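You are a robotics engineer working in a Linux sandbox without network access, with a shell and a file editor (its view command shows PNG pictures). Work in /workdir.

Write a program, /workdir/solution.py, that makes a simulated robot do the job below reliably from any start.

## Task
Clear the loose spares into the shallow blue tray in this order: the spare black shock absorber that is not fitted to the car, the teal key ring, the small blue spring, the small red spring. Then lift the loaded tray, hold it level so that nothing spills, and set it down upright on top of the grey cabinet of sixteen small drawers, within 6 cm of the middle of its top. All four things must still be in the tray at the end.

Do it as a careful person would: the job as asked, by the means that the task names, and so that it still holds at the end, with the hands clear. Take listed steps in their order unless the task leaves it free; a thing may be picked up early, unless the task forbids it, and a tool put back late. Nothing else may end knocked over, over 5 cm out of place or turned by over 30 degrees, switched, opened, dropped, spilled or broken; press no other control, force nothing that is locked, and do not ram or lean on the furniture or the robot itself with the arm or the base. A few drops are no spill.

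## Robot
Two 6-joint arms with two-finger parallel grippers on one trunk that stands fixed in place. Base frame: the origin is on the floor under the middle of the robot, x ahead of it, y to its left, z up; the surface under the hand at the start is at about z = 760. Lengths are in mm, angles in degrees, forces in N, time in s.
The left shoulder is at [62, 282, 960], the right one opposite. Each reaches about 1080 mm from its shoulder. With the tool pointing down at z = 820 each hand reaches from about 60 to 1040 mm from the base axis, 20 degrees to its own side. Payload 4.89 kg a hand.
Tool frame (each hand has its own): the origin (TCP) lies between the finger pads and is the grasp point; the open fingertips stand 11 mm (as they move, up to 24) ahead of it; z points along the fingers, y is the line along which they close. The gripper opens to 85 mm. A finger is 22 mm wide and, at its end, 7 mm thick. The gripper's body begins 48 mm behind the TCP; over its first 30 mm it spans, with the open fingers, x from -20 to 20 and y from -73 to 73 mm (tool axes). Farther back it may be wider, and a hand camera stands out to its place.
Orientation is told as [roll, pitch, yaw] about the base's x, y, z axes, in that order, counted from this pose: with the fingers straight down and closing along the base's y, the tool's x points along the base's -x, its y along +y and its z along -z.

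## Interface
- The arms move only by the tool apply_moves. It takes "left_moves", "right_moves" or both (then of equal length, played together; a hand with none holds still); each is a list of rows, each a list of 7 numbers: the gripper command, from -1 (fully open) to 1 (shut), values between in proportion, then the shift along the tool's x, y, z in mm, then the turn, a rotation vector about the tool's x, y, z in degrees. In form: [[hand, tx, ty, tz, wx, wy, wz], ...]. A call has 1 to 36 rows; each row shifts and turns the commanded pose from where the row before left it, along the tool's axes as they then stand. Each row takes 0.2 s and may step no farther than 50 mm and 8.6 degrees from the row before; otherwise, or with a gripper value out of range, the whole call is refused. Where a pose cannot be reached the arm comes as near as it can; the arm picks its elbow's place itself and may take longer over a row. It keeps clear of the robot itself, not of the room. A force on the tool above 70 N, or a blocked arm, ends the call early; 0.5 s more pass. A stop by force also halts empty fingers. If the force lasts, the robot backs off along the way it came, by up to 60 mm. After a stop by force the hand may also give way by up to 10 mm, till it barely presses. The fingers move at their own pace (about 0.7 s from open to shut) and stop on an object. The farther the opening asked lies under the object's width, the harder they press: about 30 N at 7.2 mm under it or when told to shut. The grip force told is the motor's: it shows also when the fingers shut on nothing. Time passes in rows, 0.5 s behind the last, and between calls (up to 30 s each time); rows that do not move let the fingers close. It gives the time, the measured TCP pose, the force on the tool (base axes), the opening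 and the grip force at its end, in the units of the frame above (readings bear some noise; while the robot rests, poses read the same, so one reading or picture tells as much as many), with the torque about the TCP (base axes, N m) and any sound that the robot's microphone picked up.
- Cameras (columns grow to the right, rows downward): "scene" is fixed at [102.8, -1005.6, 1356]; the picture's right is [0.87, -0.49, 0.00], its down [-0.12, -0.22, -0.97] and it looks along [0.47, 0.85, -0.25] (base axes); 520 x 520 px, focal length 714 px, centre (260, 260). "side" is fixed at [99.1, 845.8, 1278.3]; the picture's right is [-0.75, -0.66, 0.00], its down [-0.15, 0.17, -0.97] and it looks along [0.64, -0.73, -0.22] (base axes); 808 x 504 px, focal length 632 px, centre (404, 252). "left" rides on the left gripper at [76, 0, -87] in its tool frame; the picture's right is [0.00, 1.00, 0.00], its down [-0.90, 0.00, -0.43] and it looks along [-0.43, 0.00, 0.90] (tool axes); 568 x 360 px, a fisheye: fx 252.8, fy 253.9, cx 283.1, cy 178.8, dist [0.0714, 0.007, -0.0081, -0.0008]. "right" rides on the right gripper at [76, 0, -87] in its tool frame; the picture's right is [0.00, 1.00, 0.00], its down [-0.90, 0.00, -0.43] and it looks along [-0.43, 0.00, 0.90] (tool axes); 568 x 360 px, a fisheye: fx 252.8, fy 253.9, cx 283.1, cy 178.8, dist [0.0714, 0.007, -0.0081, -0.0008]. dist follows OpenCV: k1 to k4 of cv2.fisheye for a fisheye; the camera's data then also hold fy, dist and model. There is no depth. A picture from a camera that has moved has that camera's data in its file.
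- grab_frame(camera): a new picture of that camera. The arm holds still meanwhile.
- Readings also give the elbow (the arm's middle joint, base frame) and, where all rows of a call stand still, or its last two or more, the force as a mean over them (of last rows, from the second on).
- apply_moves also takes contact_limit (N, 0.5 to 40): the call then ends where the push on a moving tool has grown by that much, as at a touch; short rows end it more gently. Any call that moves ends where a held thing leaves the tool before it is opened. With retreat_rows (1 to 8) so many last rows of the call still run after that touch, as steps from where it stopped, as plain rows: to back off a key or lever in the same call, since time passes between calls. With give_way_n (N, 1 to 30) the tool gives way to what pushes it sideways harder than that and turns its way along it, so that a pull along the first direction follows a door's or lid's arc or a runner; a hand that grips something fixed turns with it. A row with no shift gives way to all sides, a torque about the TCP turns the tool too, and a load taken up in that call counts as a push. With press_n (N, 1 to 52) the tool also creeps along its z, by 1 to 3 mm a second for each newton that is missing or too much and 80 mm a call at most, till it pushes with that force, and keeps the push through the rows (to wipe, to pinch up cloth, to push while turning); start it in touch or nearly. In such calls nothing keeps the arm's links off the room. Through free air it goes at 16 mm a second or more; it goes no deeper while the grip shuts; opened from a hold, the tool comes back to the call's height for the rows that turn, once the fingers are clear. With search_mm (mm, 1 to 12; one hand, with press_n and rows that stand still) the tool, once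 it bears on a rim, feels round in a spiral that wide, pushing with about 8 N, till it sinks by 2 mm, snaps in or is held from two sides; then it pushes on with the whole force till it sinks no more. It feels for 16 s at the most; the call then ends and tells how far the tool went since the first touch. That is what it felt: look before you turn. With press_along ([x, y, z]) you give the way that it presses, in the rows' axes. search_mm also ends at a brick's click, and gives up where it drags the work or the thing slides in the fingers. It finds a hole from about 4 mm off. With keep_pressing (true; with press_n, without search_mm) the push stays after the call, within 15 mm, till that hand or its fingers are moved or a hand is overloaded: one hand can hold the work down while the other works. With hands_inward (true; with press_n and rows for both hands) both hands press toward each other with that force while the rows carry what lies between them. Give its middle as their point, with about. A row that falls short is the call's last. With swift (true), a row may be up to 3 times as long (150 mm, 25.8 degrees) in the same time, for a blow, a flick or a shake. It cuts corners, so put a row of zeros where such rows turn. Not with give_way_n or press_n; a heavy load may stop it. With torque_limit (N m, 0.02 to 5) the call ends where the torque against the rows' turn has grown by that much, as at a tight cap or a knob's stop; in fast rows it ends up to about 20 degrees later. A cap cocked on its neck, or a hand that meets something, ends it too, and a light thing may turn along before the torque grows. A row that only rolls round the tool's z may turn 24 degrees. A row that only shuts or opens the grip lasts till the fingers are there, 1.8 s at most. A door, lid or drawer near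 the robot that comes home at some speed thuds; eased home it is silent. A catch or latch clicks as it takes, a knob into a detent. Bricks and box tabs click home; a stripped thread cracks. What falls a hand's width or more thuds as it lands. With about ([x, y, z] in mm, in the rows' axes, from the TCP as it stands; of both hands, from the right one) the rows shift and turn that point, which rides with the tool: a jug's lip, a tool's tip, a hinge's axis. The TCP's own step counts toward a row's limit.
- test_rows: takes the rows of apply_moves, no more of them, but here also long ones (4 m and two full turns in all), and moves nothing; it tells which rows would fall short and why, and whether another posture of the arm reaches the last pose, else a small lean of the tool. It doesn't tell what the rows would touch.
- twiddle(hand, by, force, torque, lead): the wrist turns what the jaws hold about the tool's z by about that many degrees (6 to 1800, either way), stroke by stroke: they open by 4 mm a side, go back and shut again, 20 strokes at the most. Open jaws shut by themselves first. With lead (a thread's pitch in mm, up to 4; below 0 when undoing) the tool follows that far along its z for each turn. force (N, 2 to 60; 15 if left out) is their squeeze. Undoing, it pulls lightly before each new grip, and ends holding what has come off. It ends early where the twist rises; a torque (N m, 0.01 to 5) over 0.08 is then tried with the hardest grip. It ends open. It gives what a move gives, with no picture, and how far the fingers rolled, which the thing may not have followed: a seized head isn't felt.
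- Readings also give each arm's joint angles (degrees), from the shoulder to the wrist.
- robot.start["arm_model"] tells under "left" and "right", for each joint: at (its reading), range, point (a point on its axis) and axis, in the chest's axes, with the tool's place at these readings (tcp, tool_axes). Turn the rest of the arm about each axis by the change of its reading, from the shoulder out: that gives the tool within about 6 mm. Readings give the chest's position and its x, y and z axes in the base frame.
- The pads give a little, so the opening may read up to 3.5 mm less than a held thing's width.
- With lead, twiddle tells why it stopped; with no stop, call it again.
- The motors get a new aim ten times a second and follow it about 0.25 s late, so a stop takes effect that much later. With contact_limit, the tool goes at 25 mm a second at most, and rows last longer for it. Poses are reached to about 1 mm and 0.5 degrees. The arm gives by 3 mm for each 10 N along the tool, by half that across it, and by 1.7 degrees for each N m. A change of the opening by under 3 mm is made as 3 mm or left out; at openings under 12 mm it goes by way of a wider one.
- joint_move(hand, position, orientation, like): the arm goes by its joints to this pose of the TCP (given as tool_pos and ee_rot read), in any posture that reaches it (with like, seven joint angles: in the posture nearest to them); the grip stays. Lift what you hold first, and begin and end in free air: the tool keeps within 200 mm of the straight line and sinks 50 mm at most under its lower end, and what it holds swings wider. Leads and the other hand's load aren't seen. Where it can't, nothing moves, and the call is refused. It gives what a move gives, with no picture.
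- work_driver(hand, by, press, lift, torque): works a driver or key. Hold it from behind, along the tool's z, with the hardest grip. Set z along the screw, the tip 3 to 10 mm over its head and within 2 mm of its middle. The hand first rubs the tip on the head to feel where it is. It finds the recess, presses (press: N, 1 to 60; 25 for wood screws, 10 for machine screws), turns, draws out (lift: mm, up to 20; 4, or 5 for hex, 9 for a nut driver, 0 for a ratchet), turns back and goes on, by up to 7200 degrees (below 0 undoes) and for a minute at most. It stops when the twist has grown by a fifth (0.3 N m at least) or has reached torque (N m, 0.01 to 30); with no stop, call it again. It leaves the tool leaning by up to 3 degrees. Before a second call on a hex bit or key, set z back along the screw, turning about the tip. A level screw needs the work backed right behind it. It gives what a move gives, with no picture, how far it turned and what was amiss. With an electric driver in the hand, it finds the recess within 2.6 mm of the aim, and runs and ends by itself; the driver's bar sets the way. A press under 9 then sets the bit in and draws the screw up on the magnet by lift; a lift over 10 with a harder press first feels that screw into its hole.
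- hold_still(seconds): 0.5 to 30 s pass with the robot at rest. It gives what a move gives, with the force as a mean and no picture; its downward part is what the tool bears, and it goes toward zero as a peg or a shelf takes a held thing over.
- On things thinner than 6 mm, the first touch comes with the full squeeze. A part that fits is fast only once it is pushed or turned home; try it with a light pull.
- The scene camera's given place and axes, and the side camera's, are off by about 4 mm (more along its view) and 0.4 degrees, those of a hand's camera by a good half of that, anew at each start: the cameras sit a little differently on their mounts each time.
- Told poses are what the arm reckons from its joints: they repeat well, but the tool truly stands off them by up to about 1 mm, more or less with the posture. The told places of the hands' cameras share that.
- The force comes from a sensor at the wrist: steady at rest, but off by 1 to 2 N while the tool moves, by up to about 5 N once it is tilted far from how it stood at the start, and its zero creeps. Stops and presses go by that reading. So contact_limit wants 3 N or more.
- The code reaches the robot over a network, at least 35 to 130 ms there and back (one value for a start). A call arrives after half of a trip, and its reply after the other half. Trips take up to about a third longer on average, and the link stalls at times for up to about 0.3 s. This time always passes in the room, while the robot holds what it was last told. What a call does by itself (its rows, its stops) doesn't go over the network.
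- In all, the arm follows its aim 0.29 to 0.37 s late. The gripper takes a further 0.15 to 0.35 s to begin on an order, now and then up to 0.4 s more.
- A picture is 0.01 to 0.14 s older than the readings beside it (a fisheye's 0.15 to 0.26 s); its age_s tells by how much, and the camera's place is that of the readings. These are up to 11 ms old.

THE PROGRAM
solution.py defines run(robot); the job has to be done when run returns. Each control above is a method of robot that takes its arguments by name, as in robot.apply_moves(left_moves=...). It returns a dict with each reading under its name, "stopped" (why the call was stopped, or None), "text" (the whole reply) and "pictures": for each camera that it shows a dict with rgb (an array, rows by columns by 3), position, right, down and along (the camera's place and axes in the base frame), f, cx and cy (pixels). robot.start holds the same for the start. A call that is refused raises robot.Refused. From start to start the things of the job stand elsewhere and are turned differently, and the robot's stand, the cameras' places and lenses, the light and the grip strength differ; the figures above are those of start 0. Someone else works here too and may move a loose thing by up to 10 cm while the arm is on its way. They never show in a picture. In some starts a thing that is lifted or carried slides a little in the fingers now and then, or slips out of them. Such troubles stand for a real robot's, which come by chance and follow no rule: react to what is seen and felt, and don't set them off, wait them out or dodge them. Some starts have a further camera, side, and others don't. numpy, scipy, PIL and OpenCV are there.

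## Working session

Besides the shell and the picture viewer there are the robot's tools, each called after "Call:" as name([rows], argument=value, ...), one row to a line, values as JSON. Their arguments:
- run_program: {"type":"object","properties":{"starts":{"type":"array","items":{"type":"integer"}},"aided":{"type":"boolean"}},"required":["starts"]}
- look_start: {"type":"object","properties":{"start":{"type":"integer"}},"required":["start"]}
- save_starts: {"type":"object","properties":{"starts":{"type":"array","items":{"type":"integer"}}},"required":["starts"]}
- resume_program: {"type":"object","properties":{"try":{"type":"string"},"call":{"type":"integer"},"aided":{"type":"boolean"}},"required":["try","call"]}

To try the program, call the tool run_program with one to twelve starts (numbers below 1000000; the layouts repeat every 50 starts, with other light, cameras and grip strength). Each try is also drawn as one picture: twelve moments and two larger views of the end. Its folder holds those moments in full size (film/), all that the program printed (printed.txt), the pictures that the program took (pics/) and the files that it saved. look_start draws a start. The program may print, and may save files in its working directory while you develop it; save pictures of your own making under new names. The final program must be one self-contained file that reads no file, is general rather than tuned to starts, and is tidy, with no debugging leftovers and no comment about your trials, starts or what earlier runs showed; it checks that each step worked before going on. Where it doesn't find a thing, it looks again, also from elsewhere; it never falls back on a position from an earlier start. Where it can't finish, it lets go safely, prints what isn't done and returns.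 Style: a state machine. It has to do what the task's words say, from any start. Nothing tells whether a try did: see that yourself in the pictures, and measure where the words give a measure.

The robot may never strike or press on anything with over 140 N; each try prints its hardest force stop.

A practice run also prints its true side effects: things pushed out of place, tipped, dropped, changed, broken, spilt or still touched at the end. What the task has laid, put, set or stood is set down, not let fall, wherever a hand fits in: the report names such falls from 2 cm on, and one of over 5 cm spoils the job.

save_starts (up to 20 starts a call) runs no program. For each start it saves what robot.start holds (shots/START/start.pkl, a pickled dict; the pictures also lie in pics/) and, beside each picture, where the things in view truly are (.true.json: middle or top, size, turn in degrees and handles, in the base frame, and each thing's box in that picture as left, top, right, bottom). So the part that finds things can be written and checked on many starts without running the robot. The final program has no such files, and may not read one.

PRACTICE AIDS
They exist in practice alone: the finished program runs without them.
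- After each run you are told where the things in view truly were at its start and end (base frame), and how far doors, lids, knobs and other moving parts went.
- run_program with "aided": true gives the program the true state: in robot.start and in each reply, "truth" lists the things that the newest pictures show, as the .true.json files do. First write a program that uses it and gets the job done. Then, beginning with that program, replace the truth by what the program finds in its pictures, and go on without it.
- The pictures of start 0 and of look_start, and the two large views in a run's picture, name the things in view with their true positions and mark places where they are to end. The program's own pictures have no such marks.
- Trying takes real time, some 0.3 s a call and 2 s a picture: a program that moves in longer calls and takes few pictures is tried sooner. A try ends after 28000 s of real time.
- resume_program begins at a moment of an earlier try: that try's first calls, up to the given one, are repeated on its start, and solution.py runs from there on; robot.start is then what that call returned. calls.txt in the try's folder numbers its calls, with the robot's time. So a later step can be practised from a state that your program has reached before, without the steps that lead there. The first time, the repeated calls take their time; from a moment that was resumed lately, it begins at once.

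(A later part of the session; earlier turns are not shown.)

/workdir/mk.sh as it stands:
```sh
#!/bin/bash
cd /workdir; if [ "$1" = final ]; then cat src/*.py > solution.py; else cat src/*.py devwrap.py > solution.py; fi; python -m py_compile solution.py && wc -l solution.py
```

```bash
cd /workdir && cat src/e_arm.py
```

```text
# ---------------------------------------------------------------- the arms

def hand_spheres(opening):
    """The gripper, its camera and the wrist's last link as (x, y, z, radius, margin)."""
    tip, half = fingertip_depth(opening), opening / 2
    spheres = [(0, 0, -72, 26, 15), (-44, 0, -97, 24, 15), (84, 0, -97, 23, 15)]
    spheres += [(0, 0, z, 41, 15) for z in range(-125, -270, -35)]
    for side in (1, -1):
        spheres += [(x, side * (half + 3.5), tip - 4, 4, 5) for x in (-7.5, 0, 7.5)]
        spheres += [(x, side * (half + 7), tip - back, 7, 6)
                    for x in (-4, 4) for back in (13, 24, 35)]
        spheres += [(x, side * (half + 14), tip - 48, 13, 9) for x in (-7, 7)]
        spheres += [(0, side * (0.6 * half + 30), tip - 68, 19, 12),
                    (0, side * (0.25 * half + 44), -78, 21, 15)]
    return np.array(spheres, float)


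@dataclass
class Load:
    """What a hand holds: a box standing on a pose in the tool frame, and the jaws' opening."""
    pose: Pose
    size: np.ndarray
    width: float

    def spheres(self):
        radius = min(self.size) / 2
        spans = [np.linspace(radius - s / 2, s / 2 - radius, int(s / 20) + 1) for s in self.size]
        centres = self.pose.outward(box_corners(*spans[:2], (self.size[2] / 2,)))
        return np.column_stack([centres, np.tile([radius, 8], (len(centres), 1))])


class Arm:
    """One arm: its readings, its camera, a model of its links, and plain moves."""
    UPPER_ARM, FOREARM, SIDE_STEP, WRIST_STEP, TOOL_LENGTH = 425.0, 392.0, 134.0, 100.0, 242.0
    LONGEST_REACH, WRIST_RANGE = 810.0, 172.0

    def __init__(self, robot, name):
        self.robot, self.name, self.side = robot, name, 1 if name == "left" else -1
        self.shoulder = np.add(robot.start["chest position"],
                               robot.start["arm_model"][name]["point"][0])
        self.rest = Pose.tool([380.0, 380.0 * self.side, 1200.0])
        self.asked_opening = FULL_OPENING
        self.mount_error, self.white = np.zeros(3), None
        self.load = None
        self.first_views = []
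        self._read(robot.start)

    def _read(self, reply):
        turn = Rotation.from_euler("xyz", reply[f"{self.name}_ee_rot"], degrees=True)
        self.pose = Pose(np.array(reply[f"{self.name}_tool_pos"], float),
                         turn.as_matrix() @ FINGERS_DOWN)
        self.opening = float(np.clip(reply[f"{self.name}_gripper_width"], 0, FULL_OPENING))

    def spheres(self, poses, opening, load=None):
        """Spheres round the arm at each pose, and how hard each pose is to take (inf: not)."""
        at, axes = np.array([p.at for p in poses]), np.array([p.axes for p in poses])
        along = axes[:, :, 2]
        wrist = at - self.TOOL_LENGTH * along
        out = wrist - self.shoulder
        radius = np.hypot(out[:, 0], out[:, 1])
        bearing = (np.arctan2(out[:, 1], out[:, 0])
                   + self.side * np.arcsin(np.minimum(self.SIDE_STEP / radius, 1)))
        ahead = np.column_stack([np.cos(bearing), np.sin(bearing), np.zeros(len(at))])
        left = np.cross(UP, ahead)
        link = unit(np.cross(along, left))
        knee = wrist - self.WRIST_STEP * link
        forearm_end = knee + self.side * self.SIDE_STEP * left
        span = forearm_end - self.shoulder
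        reach = np.linalg.norm(span, axis=1, keepdims=True)
        part = (self.UPPER_ARM ** 2 - self.FOREARM ** 2 + reach ** 2) / (2 * reach)
        rise = np.sqrt(np.maximum(self.UPPER_ARM ** 2 - part ** 2, 0))
        elbow = self.shoulder + unit(span) * part + np.cross(unit(span), left) * rise
        links = [knee + t * link for t in (-20, 15, 55)]
        links += [knee + self.side * t * left for t in (45, 90, 125, 150)]
        links += [forearm_end + t * (elbow - forearm_end) for t in np.arange(0.12, 1, 0.14)]
        hand = np.vstack([hand_spheres(opening)] + ([load.spheres()] if load else []))
        centres = np.concatenate([at[:, None] + hand[:, :3] @ axes.transpose(0, 2, 1),
                                  np.stack(links, axis=1)], axis=1)
        radii = np.append(hand[:, 3], np.full(len(links), 46.0))
        margins = np.append(hand[:, 4], np.full(len(links), 25.0))
        twist = np.degrees(np.arccos(np.clip(-(axes[:, :, 0] * link).sum(axis=1), -1, 1)))
        reach = reach[:, 0]
        strain = (0.3 * (twist / 180) ** 2 + 3 * ramp(twist, 130, self.WRIST_RANGE) ** 2
                  + ramp(reach, 770, self.LONGEST_REACH) ** 2
                  + 2 * ramp(reach, 800, self.LONGEST_REACH) ** 2)
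        possible = ((reach < self.LONGEST_REACH) & (reach > 230) & (radius > 200)
                    & (twist < self.WRIST_RANGE))
        return (centres, radii, margins), np.where(possible, strain, np.inf)

    def follow(self, poses, **options):
        """Move through poses, one row each. Returns why the move stopped early, or None."""
        command = float(1 - 2 * self.asked_opening / FULL_OPENING)
        for first in range(0, len(poses), 36):
            part = poses[first:first + 36]
            rows = [[command, *before.inward(pose.at).tolist(), *before.turn_to(pose).tolist()]
                    for before, pose in zip([self.pose, *part], part)]
            try:
                reply = self.robot.apply_moves(**{f"{self.name}_moves": rows}, **options)
            except self.robot.Refused as refusal:
                return str(refusal)
            self._read(reply)
            if reply["stopped"]:
                return reply["stopped"]
            if np.linalg.norm(self.pose.at - part[-1].at) > 8:
                return "it fell short"
        return None

    def back_off(self, path):
        """Go a little way back along a path on which the arm has stopped."""
        passed = np.argmin([np.linalg.norm([pose.at - self.pose.at, self.pose.turn_to(pose)])
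                            for pose in path])
        self.follow(self.pose.steps_to(path[max(passed - 3, 0)], 12.0, 4.0))

    def shift(self, *legs, step=8.0, **options):
        """Move by these vectors one after the other, without turning."""
        path = [self.pose]
        for leg in filter(np.any, legs):
            path += path[-1].steps_to(path[-1].shifted(leg), step, 5.0)
        return self.follow(path[1:], **options)

    def grip(self, opening):
        """Open or shut the jaws and wait for them; returns the opening that they came to."""
        if opening != self.asked_opening:
            self.asked_opening = opening
            self.follow([self.pose])
        return self.opening

    @property
    def held(self):
        """The pose of the load."""
        return self.pose @ self.load.pose

    def release(self, opening):
        """Let go of the load; returns its pose."""
        pose, self.load = self.held, None
        self.grip(opening)
        return pose

    def look(self):
        picture = self.robot.grab_frame(camera=self.name)["pictures"][self.name]
        view = View(picture, self.pose, self.opening, self.mount_error, self.white)
        self.white = view.white if self.white is None else self.white
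        if self.first_views is not None:
            self.first_views.append(view)
        return view

    def calibrate(self):
        """Measure the camera's place in the views so far, and return them corrected for it."""
        views, self.first_views = self.first_views, None
        self.mount_error = measure_mount_error(views)
        return [View(v.picture, v.tool, v.opening, self.mount_error, self.white) for v in views]


# ---------------------------------------------------------------- planning

def pose_costs(room, arm, poses, opening, load=None, ignore=(), care=4, berth=0):
    spheres, strain = arm.spheres(poses, opening, load)
    return strain + care * room.risk(*spheres, ignore, berth) ** 2


def eased_path(start, goal, pace, whole_turns=0, bow=(0, 0, 0)):
    """Poses from start to goal that set off and arrive gently, bowed out by a vector.

    The turn about the vertical is kept apart from the lean, so a level load stays level.
    """
    yaw = wrapped(goal.yaw - start.yaw) + 360 * whole_turns
    lean = start.turn_to(Pose(goal.at, turned(UP, -yaw) @ goal.axes))
    way = np.linalg.norm(goal.at - start.at) + np.pi * np.linalg.norm(bow)
    rows = max(way / 42, (abs(yaw) + np.linalg.norm(lean)) / 7.5) / pace
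    if rows < 0.01:
        return []
    count = int(rows) + 3
    speeds = np.minimum(np.minimum(np.arange(1, count + 1), np.arange(count, 0, -1)) / 2, 1)
    parts = (np.cumsum(speeds) / speeds.sum())[:, None]
    points = start.at + parts * (goal.at - start.at) + np.sin(np.pi * parts) * bow
    axes = (Rotation.from_rotvec(parts * yaw * UP, degrees=True).as_matrix() @ start.axes
            @ Rotation.from_rotvec(parts * lean, degrees=True).as_matrix())
    return [Pose(*frame) for frame in zip(points, axes)]


def routes(start, goal, pace):
    """Ways from one pose to another: straight, bowed, or up, over and down."""
    def corner(end, height, pull):
        return Pose(np.array([max(end.at[0] - pull, min(end.at[0], 420)), end.at[1], height]),
                    end.axes)

    other_way = -np.sign(wrapped(goal.yaw - start.yaw))
    for whole_turns, pull in product((0, other_way), (0, 120, 240)):
        for lift in (0, 40):
            yield eased_path(start, goal, pace, whole_turns, (-pull / 2, 0, lift))
        for lift in (0, 30, 60, 110, 180, 260):
            height = max(start.at[2], goal.at[2]) + lift
            up, down = corner(start, height, pull), corner(goal, height, pull)
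            yield (eased_path(start, up, pace) + eased_path(up, down, pace, whole_turns)
                   + eased_path(down, goal, pace))


def plan_route(room, arm, goal):
    """The best way for the tool to the goal, or None."""
    best_cost, best = np.inf, None
    for path in routes(arm.pose, goal, pace=0.6 if arm.load else 1.0):
        if not path:
            return []
        if len(path) >= best_cost:
            continue
        (centres, radii, margins), strain = arm.spheres(path, arm.opening, arm.load)
        if np.isinf(strain[2:]).any() or np.isinf(room.risk(centres[2:], radii, margins)).any():
            continue
        between = (centres[1:] + centres[:-1]) / 2
        risk = room.risk(np.concatenate([centres[2:], between[1:]]), radii + 8, margins + 2)
        cost = 10 * (np.minimum(risk, 10) ** 2).sum() + len(path)
        if cost < best_cost:
            best_cost, best = cost, path
    return best


def way_out(room, arm, lengths, next_grasps=()):
    """The level shift, of one of these lengths, after which a load lifts most freely.

    Given grasps of the load where it is now, the shift has to suit one of them as well.
    """
    shifts = np.array([length * turned(UP, yaw)[:, 0]
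                       for length, yaw in product(lengths, range(0, 360, 20))])
    stages = [(0.3, 3), (0.6, 3), (1, 3), (1, 15), (1, 30), (1, HOVER)]
    poses = [arm.pose.shifted(part * shift + rise * UP)
             for shift, (part, rise) in product(shifts, stages)]
    costs = np.minimum(pose_costs(room, arm, poses, arm.opening, arm.load), 50)
    costs = costs.reshape(len(shifts), -1).mean(axis=1) + np.linalg.norm(shifts, axis=1) / 90
    for index, shift in enumerate(shifts):
        grasps = [replace(grasp, pose=grasp.pose.shifted(shift)) for grasp in next_grasps]
        costs[index] += np.log1p(min([g.cost for g in ranked(room, grasps, (), care=10)] + [50]))
    return shifts[costs.argmin()]


def viewing_poses(room, arm, point, seen_at, yaws):
    """Clear tool poses of one orientation that have the point at each of seen_at in the tool
    frame, or as much to one side. Returns their cost and the poses; yaws are in order of liking.
    """
    poses, costs = [], []
    for (rank, yaw), pitch, roll, aside in product(enumerate(yaws), range(0, 45, 8),
                                                   (0, -15, 15), (0, -40, 40)):
        axes = Pose.tool(point, yaw, pitch, roll).axes
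        poses += [Pose(point - axes @ np.add(at, (0, aside, 0)), axes) for at in seen_at]
        costs.append(0.15 * rank + (pitch / 25) ** 2 + (roll / 20) ** 2 + (aside / 50) ** 2)
    nearness = pose_costs(room, arm, poses, arm.opening, arm.load, berth=8)
    costs += nearness.reshape(len(costs), -1).sum(axis=1)
    first = costs.argmin() * len(seen_at)
    return costs.min(), poses[first:first + len(seen_at)]


@dataclass
class Grasp:
    """A tool pose, the opening on the way there, the width gripped, and the skew to it."""
    arm: Arm
    pose: Pose
    opening: float
    width: float
    cost: float
    skew: float = 0.0


def jaws_at(point, ground, yaw, pitch, roll, width):
    """The tool pose whose jaws, shut to width, hold the point and reach down to the ground."""
    axes = Pose.tool(point, yaw, pitch, roll).axes
    tip = np.array([np.clip(pitch / 5, -6, 6), 0, fingertip_depth(width)])
    corners = box_corners((-11, 11), (-width / 2 - 7, width / 2 + 7), (tip[2],))
    height = ground - ((corners - tip) @ axes[2]).min()
    on_axis = point + axes[:, 2] * (height - point[2]) / axes[2, 2]
    return Pose(on_axis - axes @ tip, axes)


def ranked(room, grasps, ignore, care=4):
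    """The grasps that can be reached, also from above, the cheapest first."""
    for arm, opening, width in {(grasp.arm, grasp.opening, grasp.width) for grasp in grasps}:
        group = [g for g in grasps if (g.arm, g.opening, g.width) == (arm, opening, width)]
        costs = [pose_costs(room, arm, [g.pose.shifted(lift * UP) for g in group], jaws,
                            ignore=ignore, care=care)
                 for lift, jaws in ((HOVER, opening), (0, opening), (0, width))]
        for grasp, cost in zip(group, np.max(costs, axis=0)):
            grasp.cost += cost
    return sorted((g for g in grasps if np.isfinite(g.cost)), key=lambda g: g.cost)


def tip_height(spare, place):
    """How far above the ground the fingertips take a spare."""
    return 9.0 if place.upright else 0.7 if spare.kind == "fob" else 2.0


def footprint(spare, size):
    """Points on the ground that a spare covers, in its own frame."""
    points = ground_grid(-size / 2, size / 2 + 0.1, 2.0, 0).reshape(-1, 3)
    x, y = np.abs(points[:, 0]), np.abs(points[:, 1])
    if spare.kind == "shock":
        return points[(x < 25) | (y < 4)]
    if spare.kind == "fob":
        ring_and_chain = ground_grid((8, -6), (33, 19), 2.0, 0).reshape(-1, 3)
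        return np.vstack([points[x / 22 + y / 16 < 1.1], ring_and_chain])
    return points[np.hypot(x, y) < size[0] / 2 + 1]


def overhung(room, spare, place):
    """Whether something stands out over a spare, so that it cannot be lifted straight up."""
    points = place.pose.outward(footprint(spare, place.size)) + place.size[2] * UP
    return room.gaps(np.vstack([points + 12 * UP, points + 35 * UP]), (spare,)).min() < 1.5


def spare_holds(spare, place):
    """Where jaws can close on a spare, as (cost, point, skew, opening).

    Best is squarely across its middle; the jaws square up a spare that lies a little askew.
    """
    if place.upright:
        return [(0.0, place.middle, skew, spare.width + 15) for skew in range(-90, 90, 15)]
    alongs, skews = {"shock": ({0: 0, -14: 0.8, 10: 0.8}, (0, 8, 25)),
                     "fob": ({-4: 0, -13: 1.0}, (0, 10, 20, 35)),
                     "spring": ({0: 0}, (0, 10, 20, 90))}[spare.kind]
    body, holds = footprint(spare, place.size), []
    for along, skew in product(alongs, sorted({*skews, *(-skew for skew in skews)})):
        jaws = Pose.level([along, 0, place.size[2] / 2], skew)
        x, y, _ = jaws.inward(body).T
        between = y[np.abs(x) < 11.5]
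        point = (place.pose @ jaws).outward([0, (between.max() + between.min()) / 2, 0])
        cost = alongs[along] + 2.5 * (1 - np.exp(-(skew / 30) ** 2))
        span = round(max(np.ptp(between), spare.width))
        holds += [(cost, point, skew, span + 15), (cost + 0.6, point, skew, span + 9)]
    return sorted(holds, key=lambda hold: hold[0])


def leaning_grasps(arms, spare, place, hold, rolls=(0,)):
    """One hold on a spare, by either arm, either way round, and at various leans."""
    cost, point, skew, opening = hold
    ground = place.pose.at[2] + tip_height(spare, place)
    grasps = []
    for flip, pitch, roll in product((0, 180), range(-36, 37, 6), rolls):
        pose = jaws_at(point, ground, place.pose.yaw + skew + flip, pitch, roll, spare.width)
        lean = (pitch / 22) ** 2 + (roll / 5) ** 2 + cost * abs(pitch) / 40
        grasps += [Grasp(arm, pose, opening, spare.width, cost + lean, skew) for arm in arms]
    return grasps


def spare_grasps(room, arms, spare, place):
    """The better ways to take a spare from above, the cheapest first."""
    rolls = (0, -4, 4) if spare.kind == "fob" else (0, -4, 4, -8, 8)
    best = []
    for hold in spare_holds(spare, place):
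        if best and hold[0] > best[0].cost + 1:
            break
        grasps = ranked(room, leaning_grasps(arms, spare, place, hold, rolls), (spare,), care=10)
        best = sorted(best + grasps, key=lambda grasp: grasp.cost)
    return best


def fingertip_presses(room, arms, spare, place):
    """Ways to set the shut fingertips on a spare, to slide it: grasps of no width.

    This suits the flat key ring; for the round spares it is a last resort.
    """
    presses = []
    for along, yaw, pitch in product((0, -1, 1), range(0, 360, 15), range(-48, 49, 12)):
        point = place.pose.outward(place.size * [0.18 * along, 0, 1])
        lowest_edge = np.array([10 * np.sign(pitch), 0, fingertip_depth(0)])
        pose = Pose.tool(point, yaw, pitch) @ Pose.level(-lowest_edge)
        cost = (1.2 if spare.kind == "fob" else 15) + 0.45 * along ** 2 + (pitch / 30) ** 2
        presses += [Grasp(arm, pose, 0, 0, cost) for arm in arms]
    return ranked(room, presses, (spare,), care=10)


def tray_grasps(room, arms, tray, pitches, pinches=False):
    """Ways to take the tray across its width or, with pinches, by one of its walls."""
    holds = [([x, 0], 0, TRAY_SIZE[1], FULL_OPENING, 2.5, (x / 25) ** 2)
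             for x in range(-24, 25, 12)]
    if pinches:
        ends = (TRAY_SIZE - TRAY_WALL) / 2
        for side, along in product((1, -1), (-20, 0, 20)):
            cost = 0.5 + (along / 25) ** 2
            holds += [([along, side * ends[1]], 0, TRAY_WALL, 17.0, 6.0, cost),
                      ([side * ends[0], along / 2], 90, TRAY_WALL, 17.0, 6.0, cost + 0.3)]
    grasps = []
    for (spot, yaw, width, opening, lift, cost), flip, pitch in product(holds, (0, 180), pitches):
        pose = tray @ jaws_at(np.array([*spot, 11.0]), lift, yaw + flip, pitch, 0, width)
        grasps += [Grasp(arm, pose, opening, width, cost + (pitch / 40) ** 2) for arm in arms]
    return ranked(room, grasps, ("tray",))


def cabinet_spot(room, arm, tray_in_hand):
    """The tool pose that stands the held tray near the middle of the cabinet, with its cost."""
    poses, costs = [], []
    for x, y, yaw in product((0, -8, -16), (-15, 0, 15), range(0, 360, 10)):
        tray = room.cabinet @ Pose.level([x, y, CABINET_SIZE[2]], yaw)
        poses.append(tray @ tray_in_hand.inverse())
        costs.append((x / 25) ** 2 + (y / 30) ** 2)
    costs = costs + pose_costs(room, arm, [p.shifted(SKIM * UP) for p in poses],
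                               FULL_OPENING, ignore=("tray",))
    return costs.min(), poses[costs.argmin()]


def final_grasps(room, arms, tray, count=1):
    """The best few grasps of the tray from which the same arm can stand it on the cabinet."""
    best = []
    for grasp in tray_grasps(room, arms, tray, (-28, -22, -16, 0, 16, 22, 28)):
        if len(best) == count and grasp.cost >= best[-1].cost:
            break
        grasp.cost += cabinet_spot(room, grasp.arm, grasp.pose.inverse() @ tray)[0]
        if np.isfinite(grasp.cost):
            best = sorted(best + [grasp], key=lambda g: g.cost)[:count]
    return best


def tray_handicap(room, arms, tray):
    """How awkward it is to load the tray where it stands, and to take it up from there."""
    over = [tray @ Pose.tool([x, 0, 30], yaw) for x in (-20, 20) for yaw in (90, -90)]
    loading = pose_costs(room, arms[1], over, 25.0, ignore=("tray", *room.contents))
    loading = loading.reshape(2, 2).min(axis=1).max()
    taking = min((grasp.cost for grasp in final_grasps(room, arms, tray)), default=np.inf)
    return loading + taking + tray.tilt


def open_spots(room, near):
    """Points on the bench within easy reach, the most open and the nearest first."""
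    spots = ground_grid((460, -200), (760, 260), 15.0, BENCH_Z).reshape(-1, 3)
    clearance = np.minimum(room.gaps(spots + 8 * UP, ignore=("tray", *room.contents)), 130)
    return spots[np.argsort(0.1 * np.linalg.norm(spots - near, axis=1) - clearance)]


def better_stand(room, arms, grasp):
    """A clear, handy place on the bench to which this grasp can bring the tray, or None.

    A tray that leans on something is taken well away from it.
    """
    in_hand = grasp.pose.inverse() @ room.tray
    spots = open_spots(room, room.tray.at)
    if room.tray.tilt > 4:
        spots = spots[np.linalg.norm(spots - room.tray.at, axis=1) > 110]
    best_cost, best = np.inf, None
    for spot, turn in product(spots[:12:4], range(-90, 91, 30)):
        tray = Pose.level(spot, room.tray.yaw + turn)
        cost = (turn / 150) ** 2 + pose_costs(room, grasp.arm, [tray @ in_hand.inverse()],
                                              grasp.opening, ignore=("tray", *room.contents))[0]
        if cost < best_cost:
            cost += tray_handicap(room, arms, tray)
        if cost < best_cost:
            best_cost, best = cost, tray
    return best


def tray_spot(room, arm, spare, load, slack):
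    """The tool pose that lays the held spare on a free part of the tray's floor, with its cost.

    The spare is given slack at both ends. Where walls or earlier spares leave the fingers no
    room, the pose is a little higher.
    """
    grid = ground_grid((-100, -100), (100, 100), 1.0, 0)
    beyond = np.maximum(np.abs(grid[..., 0]) - TRAY_SIZE[0] / 2,
                        np.abs(grid[..., 1]) - TRAY_SIZE[1] / 2) + TRAY_WALL
    heights = np.where(beyond > -1, TRAY_SIZE[2] - TRAY_FLOOR, 0.0)
    for other, place in room.contents.items():
        index = (place.pose.outward(footprint(other, place.size))[:, :2] + 100).round().astype(int)
        np.maximum.at(heights, tuple(np.clip(index, 0, 199).T), place.size[2])
    heights = ndimage.maximum_filter(heights, 3)
    room_left = ndimage.distance_transform_edt(heights == 0)

    opening = load.width + RELEASE_GAP
    tip = fingertip_depth(opening)
    fingers = np.array([[x, side * (opening / 2 + y), tip - back] for side in (1, -1)
                        for x, (y, back) in product((-11, -4, 4, 11), ((0, 0), (7, 0), (7, 10)))]
                       + [[x, side * (opening / 2 + 13.5), tip - 5]
                          for side, x in product((1, -1), (-8, 0, 8))])
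    fingers, body = load.pose.inward(fingers), footprint(spare, load.size)
    loose = np.vstack([body + [slack, 0, 0], body - [slack, 0, 0]])
    spots = ground_grid((-38, -26), (39, 27), 2.0, 0).reshape(-1, 1, 3)
    poses, costs = [], []
    for yaw in range(0, 360, 10):
        def under(field, points):
            index = (spots + points @ turned(UP, yaw).T + 100).round().astype(int)
            return field[index[..., 0], index[..., 1]]

        raised = np.maximum(under(heights, fingers) + 0.5 - fingers[:, 2], 0).max(axis=1)
        rests_on = under(heights, body).max(axis=1)
        cost = (np.maximum(raised, rests_on) / 6 + 3 * (rests_on > 0)
                + 50 * (under(beyond, body).max(axis=1) > -1)
                + 2 * ramp(under(room_left, body).min(axis=1), 5, 0) ** 2
                + 2 * ramp(under(beyond, loose).max(axis=1), -3, 1) ** 2
                + 0.3 * ramp(under(room_left, fingers).min(axis=1), 3, 0)
                - (spare.kind != "spring") * np.minimum(np.abs(spots[:, 0, 0]), 22) / 7)
        for index in np.argsort(cost)[:4]:
            lift = TRAY_FLOOR + max(raised[index], rests_on[index])
            spot = Pose.level(spots[index, 0] + lift * UP, yaw)
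            poses.append(room.tray @ spot @ load.pose.inverse())
            costs.append(cost[index])
    costs = costs + pose_costs(room, arm, poses, opening, ignore=("tray", *room.contents))
    costs += arm.spheres([pose.shifted(HOVER * UP) for pose in poses], opening)[1]
    return costs.min(), poses[costs.argmin()]
```

```bash
cd /workdir && cat src/f_job.py
```

```text
# ---------------------------------------------------------------- the job

class Setback(Exception):
    """A step did not work; the job goes on from a fresh look."""


class Job:
    """The state machine. A state is a method that returns the next state, or None at the end.

    choose -> find_cabinet, scan_bench                       (what is where)
           -> locate, look_round -> pick -> put -> inspect   (once for each spare)
           -> take_tray or shift_tray -> set_tray -> inspect (to the cabinet, or to a handier place)
           -> finish
    A setback in any state leads to recover, and too many of them to give_up.
    """
    HIGH_VIEWS = (((500, 200, 1250), 0, 15), ((700, 250, 1250), 0, 15))
    BENCH_VIEWS = {
        "left": (((600, 380, 1000), -30, 0), ((720, 230, 980), -90, 0), ((760, -40, 960), -25, 15),
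                 ((620, 20, 980), -90, 0), ((450, 100, 1000), 0, 0)),
        "right": (((430, -300, 1000), 0, 0), ((640, -400, 940), 45, 0), ((790, -200, 930), 10, 10),
                  ((740, -100, 960), 110, 0), ((620, -200, 980), 90, 0))}
    SEARCH_SHIFTS = np.array([(0, 0, 0), (-30, 70, 20), (-50, -70, 20)])
    MOST_STEPS, MOST_SETBACKS = 160, 20

    def __init__(self, robot):
        self.arms = Arm(robot, "left"), Arm(robot, "right")
        self.room = Room()
        self.spare = self.stand = self.taken_from = None
        self.laid, self.hidden, self.inspected, self.tray_fell = {}, set(), True, False
        self.tries, self.tried_grasps, self.views = Counter(), [], []

    def run(self):
        state = self.choose
        for _ in range(self.MOST_STEPS):
            try:
                state = state()
            except (Setback, ValueError, QhullError) as setback:
                print(f"Setback: {setback}.")
                self.tries["setback"] += 1
                state = self.recover if self.tries["setback"] < self.MOST_SETBACKS else self.give_up
            if state is None:
                return
        self.give_up()

    # ---- moves and looks that the states share

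    def go(self, arm, goal):
        """Take an arm to a pose, with the other one out of its way."""
        for other in self.arms:
            if other is not arm and np.linalg.norm(other.pose.at - other.rest.at) > 20:
                self.travel(other, other.rest)
        self.travel(arm, goal)

    def travel(self, arm, goal):
        start, path = arm.pose, plan_route(self.room, arm, goal)
        if path is None:
            raise Setback(f"there is no clear way for the {arm.name} arm")
        stopped = arm.follow(path)
        self.check_grip(arm)
        if stopped:
            self.room.note_touch(arm)
            arm.back_off([start, *path])
            raise Setback(f"the {arm.name} arm stopped: {stopped}")

    def lower(self, arm, goal, feel=0.0, up=UP):
        """Come down to the goal, and by feel farther; returns how far above it a touch came."""
        near = goal.shifted(3 * up)
        path = arm.pose.steps_to(near.shifted(18 * up), 5.0, 2.0)
        path += path[-1].steps_to(near, 2.0, 2.0)
        path += near.steps_to(goal.shifted(-feel * up), 0.8, 2.0)
        arm.follow(path, contact_limit=4)
        self.check_grip(arm)
        return arm.pose.at[2] - goal.at[2]

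    def lift(self, arm, *legs):
        arm.shift(*legs, step=6)
        self.check_grip(arm)

    def close_on(self, arm, pose, size, width):
        arm.grip(0)
        arm.load = Load(arm.pose.inverse() @ pose, size, max(arm.opening, width - 4))
        self.check_grip(arm)

    def check_grip(self, arm):
        if arm.load and arm.opening < 0.6 * arm.load.width:
            self.lose_load(arm)

    def lose_load(self, arm):
        """The load is not in the hand: it is to be looked for under it, and in the tray if near."""
        room, spare = self.room, self.spare
        below = Pose.level(room.ground_under(arm.held.at), arm.held.yaw)
        if spare is None:
            room.tray, self.inspected, self.tray_fell = below, False, True
        else:
            room.spares[spare] = Place(below, arm.load.size)
            if room.tray and np.linalg.norm(below.at - room.tray.at) < 150:
                room.contents[spare] = Place(Pose.level(TRAY_FLOOR * UP), spare.size)
                self.inspected = False
        arm.load = None
        raise Setback(f"the {spare.name if spare else 'tray'} is not in the hand")

    def best_of(self, grasps):
        """The cheapest grasp, counting against each how like it is to those already tried."""
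        def likeness(pose):
            return sum(np.exp(-(np.linalg.norm(pose.at - old.at)
                                + np.linalg.norm(pose.turn_to(old))) / 15)
                       for old in self.tried_grasps)

        if not grasps:
            raise Setback("there is no room for a grasp")
        grasps = sorted(grasps, key=lambda grasp: grasp.cost)[:200]
        best = min(grasps, key=lambda grasp: grasp.cost + 1.5 * likeness(grasp.pose))
        self.tried_grasps.append(best.pose)
        self.arm = best.arm
        return best

    def look_at(self, arms, point, seen_at, yaws, most_cost=50):
        """Views of a point by the arm that is best placed for it; none if neither is."""
        plans = [(*viewing_poses(self.room, arm, point, seen_at, yaws), arm) for arm in arms]
        cost, poses, arm = min(plans, key=lambda plan: plan[0] - plan[2].side * point[1] / 400)
        views = []
        for pose in poses if cost < most_cost else ():
            self.go(arm, pose)
            views.append(arm.look())
        return views

    def bench_views(self, shift):
        views = []
        for arm in self.arms:
            poses = [Pose.tool(at + shift, *angles) for at, *angles in self.BENCH_VIEWS[arm.name]]
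            for pose, cost in zip(poses, pose_costs(self.room, arm, poses, arm.opening, arm.load)):
                if cost < 4:
                    self.go(arm, pose)
                    views.append(arm.look())
        return views

    def look_at_tray(self, arm, aside=0):
        """Find the tray from close above, after a search round its last place if need be."""
        room = self.room
        if self.tray_is_up:
            close, searches = (0, aside, 85), [(0, 70, 100), (0, -70, 100)]
        else:
            close, searches = (50, aside, 105), [(40, 0, 220), (90, 120, 220), (0, -120, 220)]
        seen_at = close
        for _ in range(6):
            last = room.tray
            yaws = sorted(range(-150, 151, 30), key=lambda y: abs(wrapped(y - arm.pose.yaw - 180)))
            views = self.look_at([arm], last.at + 10 * UP, [seen_at], yaws)
            tray = views and find_tray(views, last.at - 190, last.at + 190,
                                       room.ground_under(last.at)[2])
            if tray:
                room.tray = tray.facing_like(last)
                if seen_at is close and np.linalg.norm(tray.at - last.at) < 30:
                    return views[0]
                seen_at = close
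            elif searches:
                seen_at = searches.pop(0)
            else:
                break
        room.tray, self.inspected = None, False
        raise Setback("the tray is not where it was")

    def confirm_tray(self, arm):
        """Look for the tray under the hand; returns the motion from where it was thought to be."""
        last = self.room.tray
        tray = fit_tray([arm.look()], last, reaches=(12, 8, 5, 5))
        if tray is None or np.linalg.norm(tray.at - last.at) > 6:
            raise Setback("the tray has moved")
        self.room.tray = tray
        return tray @ last.inverse()

    def tray_has_slid(self, arm):
        """Make sure that the tray is in the hand, and note it if it sits otherwise there."""
        view, thought = arm.look(), arm.held
        for freedom in (((0, 1, 2), (4, 3), 0.88), (range(6), (12, 12, 8, 5, 3, 3)),
                        (range(6), (30, 12, 8, 5, 3, 3))):
            tray = fit_tray([view], thought, *freedom)
            if tray is not None and np.linalg.norm(tray.at - thought.at) < 20:
                if np.linalg.norm([tray.at - thought.at, thought.turn_to(tray)]) < 7:
                    return False
                arm.load.pose = arm.pose.inverse() @ tray
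                return True
        if arm.opening < 1.5:
            self.lose_load(arm)
        return False

    @property
    def tray_is_up(self):
        return self.room.tray is not None and self.room.tray.at[2] > self.room.cabinet_top[2] - 20

    # ---- states: what is where

    def choose(self):
        room = self.room
        if room.cabinet is None:
            return self.find_cabinet
        if self.arm.load:
            return self.set_tray if not self.spare else self.put if room.tray else self.scan_bench
        if room.tray and not self.inspected:
            return self.inspect
        self.spare = next((spare for spare in SPARES if spare not in room.contents), None)
        if room.tray is None:
            return self.scan_bench
        if self.tray_is_up:
            centred = np.linalg.norm(room.tray.at - room.cabinet_top) < 50
            if self.spare is None:
                return self.finish if centred and not self.tray_fell else self.take_tray
            return self.shift_tray if self.spare in room.spares else self.scan_bench
        if self.tries["shift"] < 4 and tray_handicap(room, self.arms, room.tray) > 2.5:
            return self.shift_tray
        if self.spare is None:
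            return self.take_tray
        return self.locate if self.spare in room.spares else self.scan_bench

    def find_cabinet(self):
        left, right = self.arms
        if self.tries["cabinet"] == len(self.SEARCH_SHIFTS):
            return self.give_up
        shift = self.SEARCH_SHIFTS[self.tries["cabinet"]]
        self.tries["cabinet"] += 1
        for arm in (right, left):
            self.travel(arm, arm.rest)
            arm.look()
        views = []
        for at, yaw, pitch in self.HIGH_VIEWS:
            self.go(left, Pose.tool(at + shift, yaw, pitch))
            views.append(left.look())
        self.room.cabinet = find_cabinet(views)
        return self.choose

    def scan_bench(self):
        """Look over the bench for the tray and for the spares whose places are not known."""
        room = self.room
        if self.tries["scan"] == len(self.SEARCH_SHIFTS):
            return self.give_up
        views = self.bench_views(self.SEARCH_SHIFTS[self.tries["scan"]])
        self.tries["scan"] += 1
        all_views = views
        if room.clutter is None:
            all_views = [view for arm in self.arms for view in arm.calibrate()]
            views = [view for view in all_views if view.origin[2] < 1200]
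            room.cabinet = fit_cabinet(all_views, room.cabinet) or room.cabinet
            room.clutter = Clutter(room.cabinet)
        room.tray = room.tray or find_tray(views, (250, -550), (1100, 550))
        known = {*room.spares, *room.contents, self.arm.load and self.spare}
        for spare in (spare for spare in SPARES if spare not in known):
            place = room.find_spare(views, spare, BENCH_Z + 15)
            if place is not None:
                room.spares[spare] = place
            elif spare in self.laid and self.tries["scan"] == len(self.SEARCH_SHIFTS):
                room.contents[spare] = self.laid[spare]
                self.hidden.add(spare)
        room.take_in(all_views)
        if room.tray and (self.arm.load or self.spare in (None, *room.spares, *room.contents)):
            self.tries["scan"] = 0
        return self.choose

    def inspect(self):
        """See that the spares which are taken to be in the tray are there, and where."""
        room = self.room
        unseen = set(room.contents)
        for aside in (0, 45, -45):
            seen = spares_in_tray(self.look_at_tray(self.arm, aside), room.tray)
            for spare in unseen & seen.keys():
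                place = room.contents[spare]
                place.pose = seen[spare].facing_like(place.pose)
                room.spares.pop(spare, None)
            unseen -= seen.keys()
            self.hidden -= seen.keys()
            if unseen <= self.hidden:
                break
        for spare in unseen - self.hidden:
            print(f"The {spare.name} does not show in the tray.")
            del room.contents[spare]
        self.inspected = True
        return self.choose

    # ---- states: a spare

    def locate(self):
        """Find the spare from close by, in two views."""
        room, spare = self.room, self.spare
        last = room.spares[spare].middle
        for height, yaws in ((125, (0, -30, 30, -60, 60, -90, 90)), (190, (90, -90, 60, -60, 0))):
            self.views = self.look_at(self.arms, last, ((30, 55, height), (30, -55, height)), yaws)
            place = room.find_spare(self.views, spare, last[2], near=last)
            if place is None:
                continue
            room.spares[spare] = place
            room.take_in(self.views)
            if np.linalg.norm(place.middle - last) > (5 if height > 150 else 40):
                return self.locate
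            crowded = room.clutter.distance(place.middle[None] + 25 * UP)[0] < 50
            return self.look_round if crowded else self.pick
        del room.spares[spare]
        raise Setback(f"the {spare.name} is not where it was")

    def look_round(self):
        """See a spare among other things from both sides too, to learn where fingers have room."""
        room, spare = self.room, self.spare
        place, views = room.spares[spare], []
        for yaws in ((90, 120, 60), (-90, -120, -60)):
            views += self.look_at(self.arms, place.middle, [(10, 0, 115)], yaws, most_cost=6)
        room.spares[spare] = room.find_spare(self.views + views, spare, place.middle[2]) or place
        room.take_in(views)
        return self.pick

    def pick(self):
        room, spare = self.room, self.spare
        place = room.spares[spare]
        grasps = spare_grasps(room, self.arms, spare, place)
        if self.tries["draw out", spare] < 4:
            grasps += fingertip_presses(room, self.arms, spare, place)
        grasp = self.best_of(grasps)
        arm = grasp.arm
        arm.grip(grasp.opening)
        self.go(arm, grasp.pose.shifted(HOVER * UP))
        if grasp.width == 0:
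            return self.draw_out(grasp.pose)
        seen = [sighting for sighting in sightings(arm.look(), spare, place.middle[2])
                if sighting.miss(place.middle) < 6]
        if not seen:
            raise Setback(f"the {spare.name} does not show under the hand")
        shift = seen[0].at_height(place.middle[2]) - place.middle
        above = self.lower(arm, grasp.pose.shifted(shift), feel=0 if place.upright else 12)
        if above > 4:
            raise Setback(f"something is in the way of the {spare.name}")
        if not place.upright:
            rise = (above + tip_height(spare, place)
                    + fingertip_depth(grasp.width) - fingertip_depth(grasp.opening))
            shift = seen[0].at_height(place.middle[2] + rise) - place.middle
            arm.shift(grasp.pose.at + shift - arm.pose.at)
        squared = Pose.level(place.pose.at + shift, place.pose.yaw + grasp.skew)
        self.close_on(arm, squared, place.size, spare.width)
        del room.spares[spare]
        askew = abs(arm.opening - spare.width) > 3
        if (askew or overhung(room, spare, place)) and self.tries["regrip", spare] < 4:
            self.tries["regrip", spare] += 1
            arm.shift(UP)
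            return self.slide_clear((15, 35), grasp.opening, contact_limit=8)
        self.lift(arm, HOVER * UP)
        return self.put

    def draw_out(self, pose):
        """Slide a spare, under the shut fingertips, to where there is room to grasp it."""
        room, spare, arm = self.room, self.spare, self.arm
        self.tries["draw out", spare] += 1
        if abs(self.lower(arm, pose, feel=8)) > 4:
            raise Setback(f"the fingertips did not come down on the {spare.name}")
        place = room.spares.pop(spare)
        arm.load = Load(arm.pose.inverse() @ place.pose, place.size, 0)
        down = (-UP @ arm.pose.axes).tolist()
        return self.slide_clear((25, 45, 65), 0, press_n=4, press_along=down)

    def slide_clear(self, lengths, opening, **options):
        """Slide the spare in or under the hand to where it can be taken well, and leave it."""
        spare, arm = self.spare, self.arm
        place = Place(arm.held, arm.load.size)
        grasps = leaning_grasps(self.arms, spare, place, spare_holds(spare, place)[0])
        arm.shift(way_out(self.room, arm, lengths, grasps), step=4, **options)
        self.room.spares[spare] = Place(arm.release(opening), place.size)
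        arm.shift(HOVER * UP)
        arm.grip(FULL_OPENING)
        return self.locate

    def put(self):
        room, spare, arm = self.room, self.spare, self.arm
        self.look_at_tray(arm)
        slack = (2 if spare.kind == "spring" else 5) + 5 * self.tries["put", spare]
        cost, goal = tray_spot(room, arm, spare, arm.load, slack)
        if not np.isfinite(cost):
            raise Setback("the hand cannot reach into the tray")
        self.go(arm, goal.shifted(35 * UP))
        goal = self.confirm_tray(arm) @ goal
        above = self.lower(arm, goal, feel=3)
        self.confirm_tray(arm)
        if above > (8 if self.tries["put", spare] < 2 else 19):
            self.tries["put", spare] += 1
            raise Setback(f"the {spare.name} met something above the tray's floor")
        size = arm.load.size
        pose = room.tray.inverse() @ arm.release(arm.opening + RELEASE_GAP)
        self.laid[spare] = room.contents[spare] = Place(pose, size)
        self.inspected = False
        arm.shift(HOVER * UP)
        arm.grip(FULL_OPENING)
        return self.inspect

    # ---- states: the tray

    def shift_tray(self):
        """Take up the tray, by a wall if need be, to stand it where there is room round it."""
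        def grasps():
            return tray_grasps(self.room, self.arms, self.room.tray, (-20, 0, 20), pinches=True)

        self.tries["shift"] += 1
        self.look_at_tray(next((grasp.arm for grasp in grasps()), self.arm))
        grasp = self.best_of(grasps())
        stand = better_stand(self.room, self.arms, grasp)
        if stand is None:
            raise Setback("there is no better place for the tray")
        return self.take_up(grasp, stand)

    def take_tray(self):
        """Take up the loaded tray across its width, to carry it to the cabinet."""
        def grasps(count):
            return final_grasps(self.room, self.arms, self.room.tray, count)

        self.tray_fell = False
        self.look_at_tray(next((grasp.arm for grasp in grasps(1)), self.arm))
        return self.take_up(self.best_of(grasps(3)), None)

    def take_up(self, grasp, stand):
        room, arm = self.room, grasp.arm
        self.spare, self.stand, self.tries["slid"] = None, stand, 0
        arm.grip(grasp.opening)
        up = room.tray.axes[:, 2]
        self.go(arm, grasp.pose.shifted(HOVER * up))
        if self.lower(arm, self.confirm_tray(arm) @ grasp.pose, up=up) > 3:
            room.note_touch(arm)
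            raise Setback("something is in the way of the tray")
        self.confirm_tray(arm)
        self.close_on(arm, room.tray, TRAY_SIZE, grasp.width)
        self.taken_from, room.tray = room.tray, None
        self.lift(arm, 3 * UP, way_out(room, arm, (0, 12, 25)), (SKIM - 3) * UP)
        return self.set_tray

    def set_tray(self):
        """Carry the tray level to its stand on the bench or, with none, to the cabinet."""
        room, arm = self.room, self.arm
        self.tray_has_slid(arm)
        if np.linalg.norm(arm.held.at - self.taken_from.at) < 60 and self.tries["regrip"] < 2:
            fingertips = arm.load.pose.inward(finger_pad(arm.opening, 1))[:, 2].min()
            if fingertips > TRAY_SIZE[2] / 2:
                self.tries["regrip"] += 1
                self.stand = self.taken_from
        goal = self.tray_goal(arm)
        direct = self.stand or room.ground_under(arm.held.at)[2] > BENCH_Z
        for back, height in [(0, SKIM)] if direct else [(170, HOVER), (0, SKIM)]:
            self.go(arm, goal.shifted(height * UP - back * room.cabinet.axes[:, 0]))
            if self.tray_has_slid(arm) and self.tries["slid"] < 4:
                self.tries["slid"] += 1
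                return self.set_tray
        if self.lower(arm, goal, feel=8) > 16:
            raise Setback("something is under the tray")
        held = arm.release(min(arm.opening + 14, FULL_OPENING))
        room.tray, self.inspected = Pose.level(room.ground_under(held.at), held.yaw), False
        arm.shift(SKIM * UP, step=6)
        if not self.tray_is_up:
            arm.shift((HOVER - SKIM) * UP)
            arm.grip(FULL_OPENING)
        return self.inspect

    def tray_goal(self, arm):
        if self.stand is not None:
            return self.stand @ arm.load.pose.inverse()
        cost, goal = cabinet_spot(self.room, arm, arm.load.pose)
        if not np.isfinite(cost):
            self.stand = self.taken_from
            raise Setback("the tray has turned in the hand, and needs a new grip")
        return goal

    # ---- states: setbacks and the end

    def recover(self):
        room, arm = self.room, self.arm
        if not arm.load:
            arm.grip(max(arm.asked_opening, 20))
        if room.cabinet is not None:
            height = arm.pose.at[2] - room.ground_under(arm.pose.at)[2]
            if height < HOVER + 15:
                arm.shift((SKIM if arm.pose.at[2] > room.cabinet_top[2] else HOVER) * UP)
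        self.check_grip(arm)
        if not arm.load:
            arm.grip(FULL_OPENING)
        return self.choose

    def give_up(self):
        """Set down what is held, and tell what is left to do."""
        room, arm = self.room, self.arm
        if arm.load:
            spot = Pose.level(open_spots(room, arm.held.at)[0], arm.held.yaw)
            goal = spot @ arm.load.pose.inverse()
            with suppress(Setback):
                self.go(arm, goal.shifted(HOVER * UP))
            if arm.load:
                with suppress(Setback):
                    self.lower(arm, goal.shifted((arm.pose.at - goal.at) * (1 - UP)), feel=10)
            arm.load = None
            arm.grip(min(arm.opening + 14, FULL_OPENING))
            arm.shift(HOVER * UP)
        undone = [f"the {spare.name} is not in the tray" for spare in SPARES
                  if spare not in room.contents]
        print("Not done:", "; ".join(undone + ["the tray is not set on the cabinet."]))
        return self.park()

    def finish(self):
        for spare in self.hidden:
            print(f"The {spare.name} was laid in the tray, but could not be made out there again.")
        off = np.linalg.norm(self.room.tray.at - self.room.cabinet_top)
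        print(f"Done: the loaded tray stands {off:.0f} mm from the middle of the cabinet's top.")
        return self.park()

    def park(self):
        for arm in self.arms:
            with suppress(Setback):
                self.travel(arm, arm.rest)


def run(robot):
    Job(robot).run()
```

```bash
cd /workdir && ./mk.sh final && python - <<'EOF'
import ast,re,collections
src=open('solution.py').read()
t=ast.parse(src)
defs=[]
for n in ast.walk(t):
    if isinstance(n,(ast.FunctionDef,ast.ClassDef)): defs.append(n.name)
    if isinstance(n,ast.Import): defs+= [(a.asname or a.name) for a in n.names]
    if isinstance(n,ast.ImportFrom): defs+= [(a.asname or a.name) for a in n.names]
    if isinstance(n,ast.Name) and isinstance(n.ctx,ast.Store) and n.id.isupper(): defs.append(n.id)
    if isinstance(n,ast.Attribute) and isinstance(n.ctx,ast.Store): defs.append(n.attr)
words=collections.Counter(re.findall(r'\w+',src))
print('once only:',[d for d in set(defs) if words[d]<2])
# unused locals / args
for f in ast.walk(t):
    if isinstance(f,ast.FunctionDef):
        st={n.id for n in ast.walk(f) if isinstance(n,ast.Name) and isinstance(n.ctx,ast.Store)}|{a.arg for a in f.args.args}
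        ld={n.id for n in ast.walk(f) if isinstance(n,ast.Name) and isinstance(n.ctx,ast.Load)}
        un=st-ld-{'_','self'}
        if un: print(f.name,un)
# attributes stored but never loaded
st={n.attr for n in ast.walk(t) if isinstance(n,ast.Attribute) and isinstance(n.ctx,ast.Store)}
ld={n.attr for n in ast.walk(t) if isinstance(n,ast.Attribute) and isinstance(n.ctx,ast.Load)}
print('attrs never read',st-ld)
print('max line',max(len(l) for l in src.splitlines()))
EOF
grep -nE "open\(|truth|pickle|json|imwrite|\.save|_DROPS|start [0-9]|trial|debug" solution.py; grep -n "#" solution.py; tail -5 solution.py; md5sum solution.py; cp solution.py final_v1.py.txt
```

```text
1881 solution.py
once only: ['__matmul__']
attrs never read set()
max line 100
297:        def misses(trial):
300:                corners = body(start + trial)
33:# ---------------------------------------------------------------- geometry
160:# ---------------------------------------------------------------- pictures
329:# ---------------------------------------------------------------- the cabinet and the tray
446:# ---------------------------------------------------------------- the spares
697:# ---------------------------------------------------------------- what stands in the way
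877:# ---------------------------------------------------------------- the arms
1030:# ---------------------------------------------------------------- planning
1371:# ---------------------------------------------------------------- the job
1416:    # ---- moves and looks that the states share
1562:    # ---- states: what is where
1649:    # ---- states: a spare
1759:    # ---- states: the tray
1833:    # ---- states: setbacks and the end
                self.travel(arm, arm.rest)


def run(robot):
    Job(robot).run()
5c6e4531fd2444857f53c0ffb38d5fd1  solution.py
```

```bash
cd /workdir && sed -i 's/def misses(trial):/def misses(offset):/; s/corners = body(start + trial)/corners = body(start + offset)/' src/b_view.py && ./mk.sh final && grep -n "trial" solution.py; sed -n 295,310p solution.py; md5sum solution.py; cp solution.py final_v1.py.txt
```

```text
1881 solution.py
                                for view, image, usable, body in layers])

        def misses(offset):
            parts = []
            for (view, _, _, body), (first, second, along, normal, found) in zip(layers, matches):
                corners = body(start + offset)
                pixels = view.project(corners[first] + along * (corners[second] - corners[first]))
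                parts.append(((pixels - found) * normal).sum(axis=1))
            return np.concatenate(parts)

        if len(misses(change)) < 12:
            return start + change, 0.0
        change = least_squares(lambda c: np.append(misses(c), np.multiply(stiffness, c)), change,
                               loss="cauchy", f_scale=max(1.0, reach / 4), max_nfev=15).x
        share = (np.abs(misses(change)) < 0.7 * reach).sum() / sum(counts)
    return start + change, share
1fe01c74ab7a821c4553e4c7eb98396c  solution.py
```

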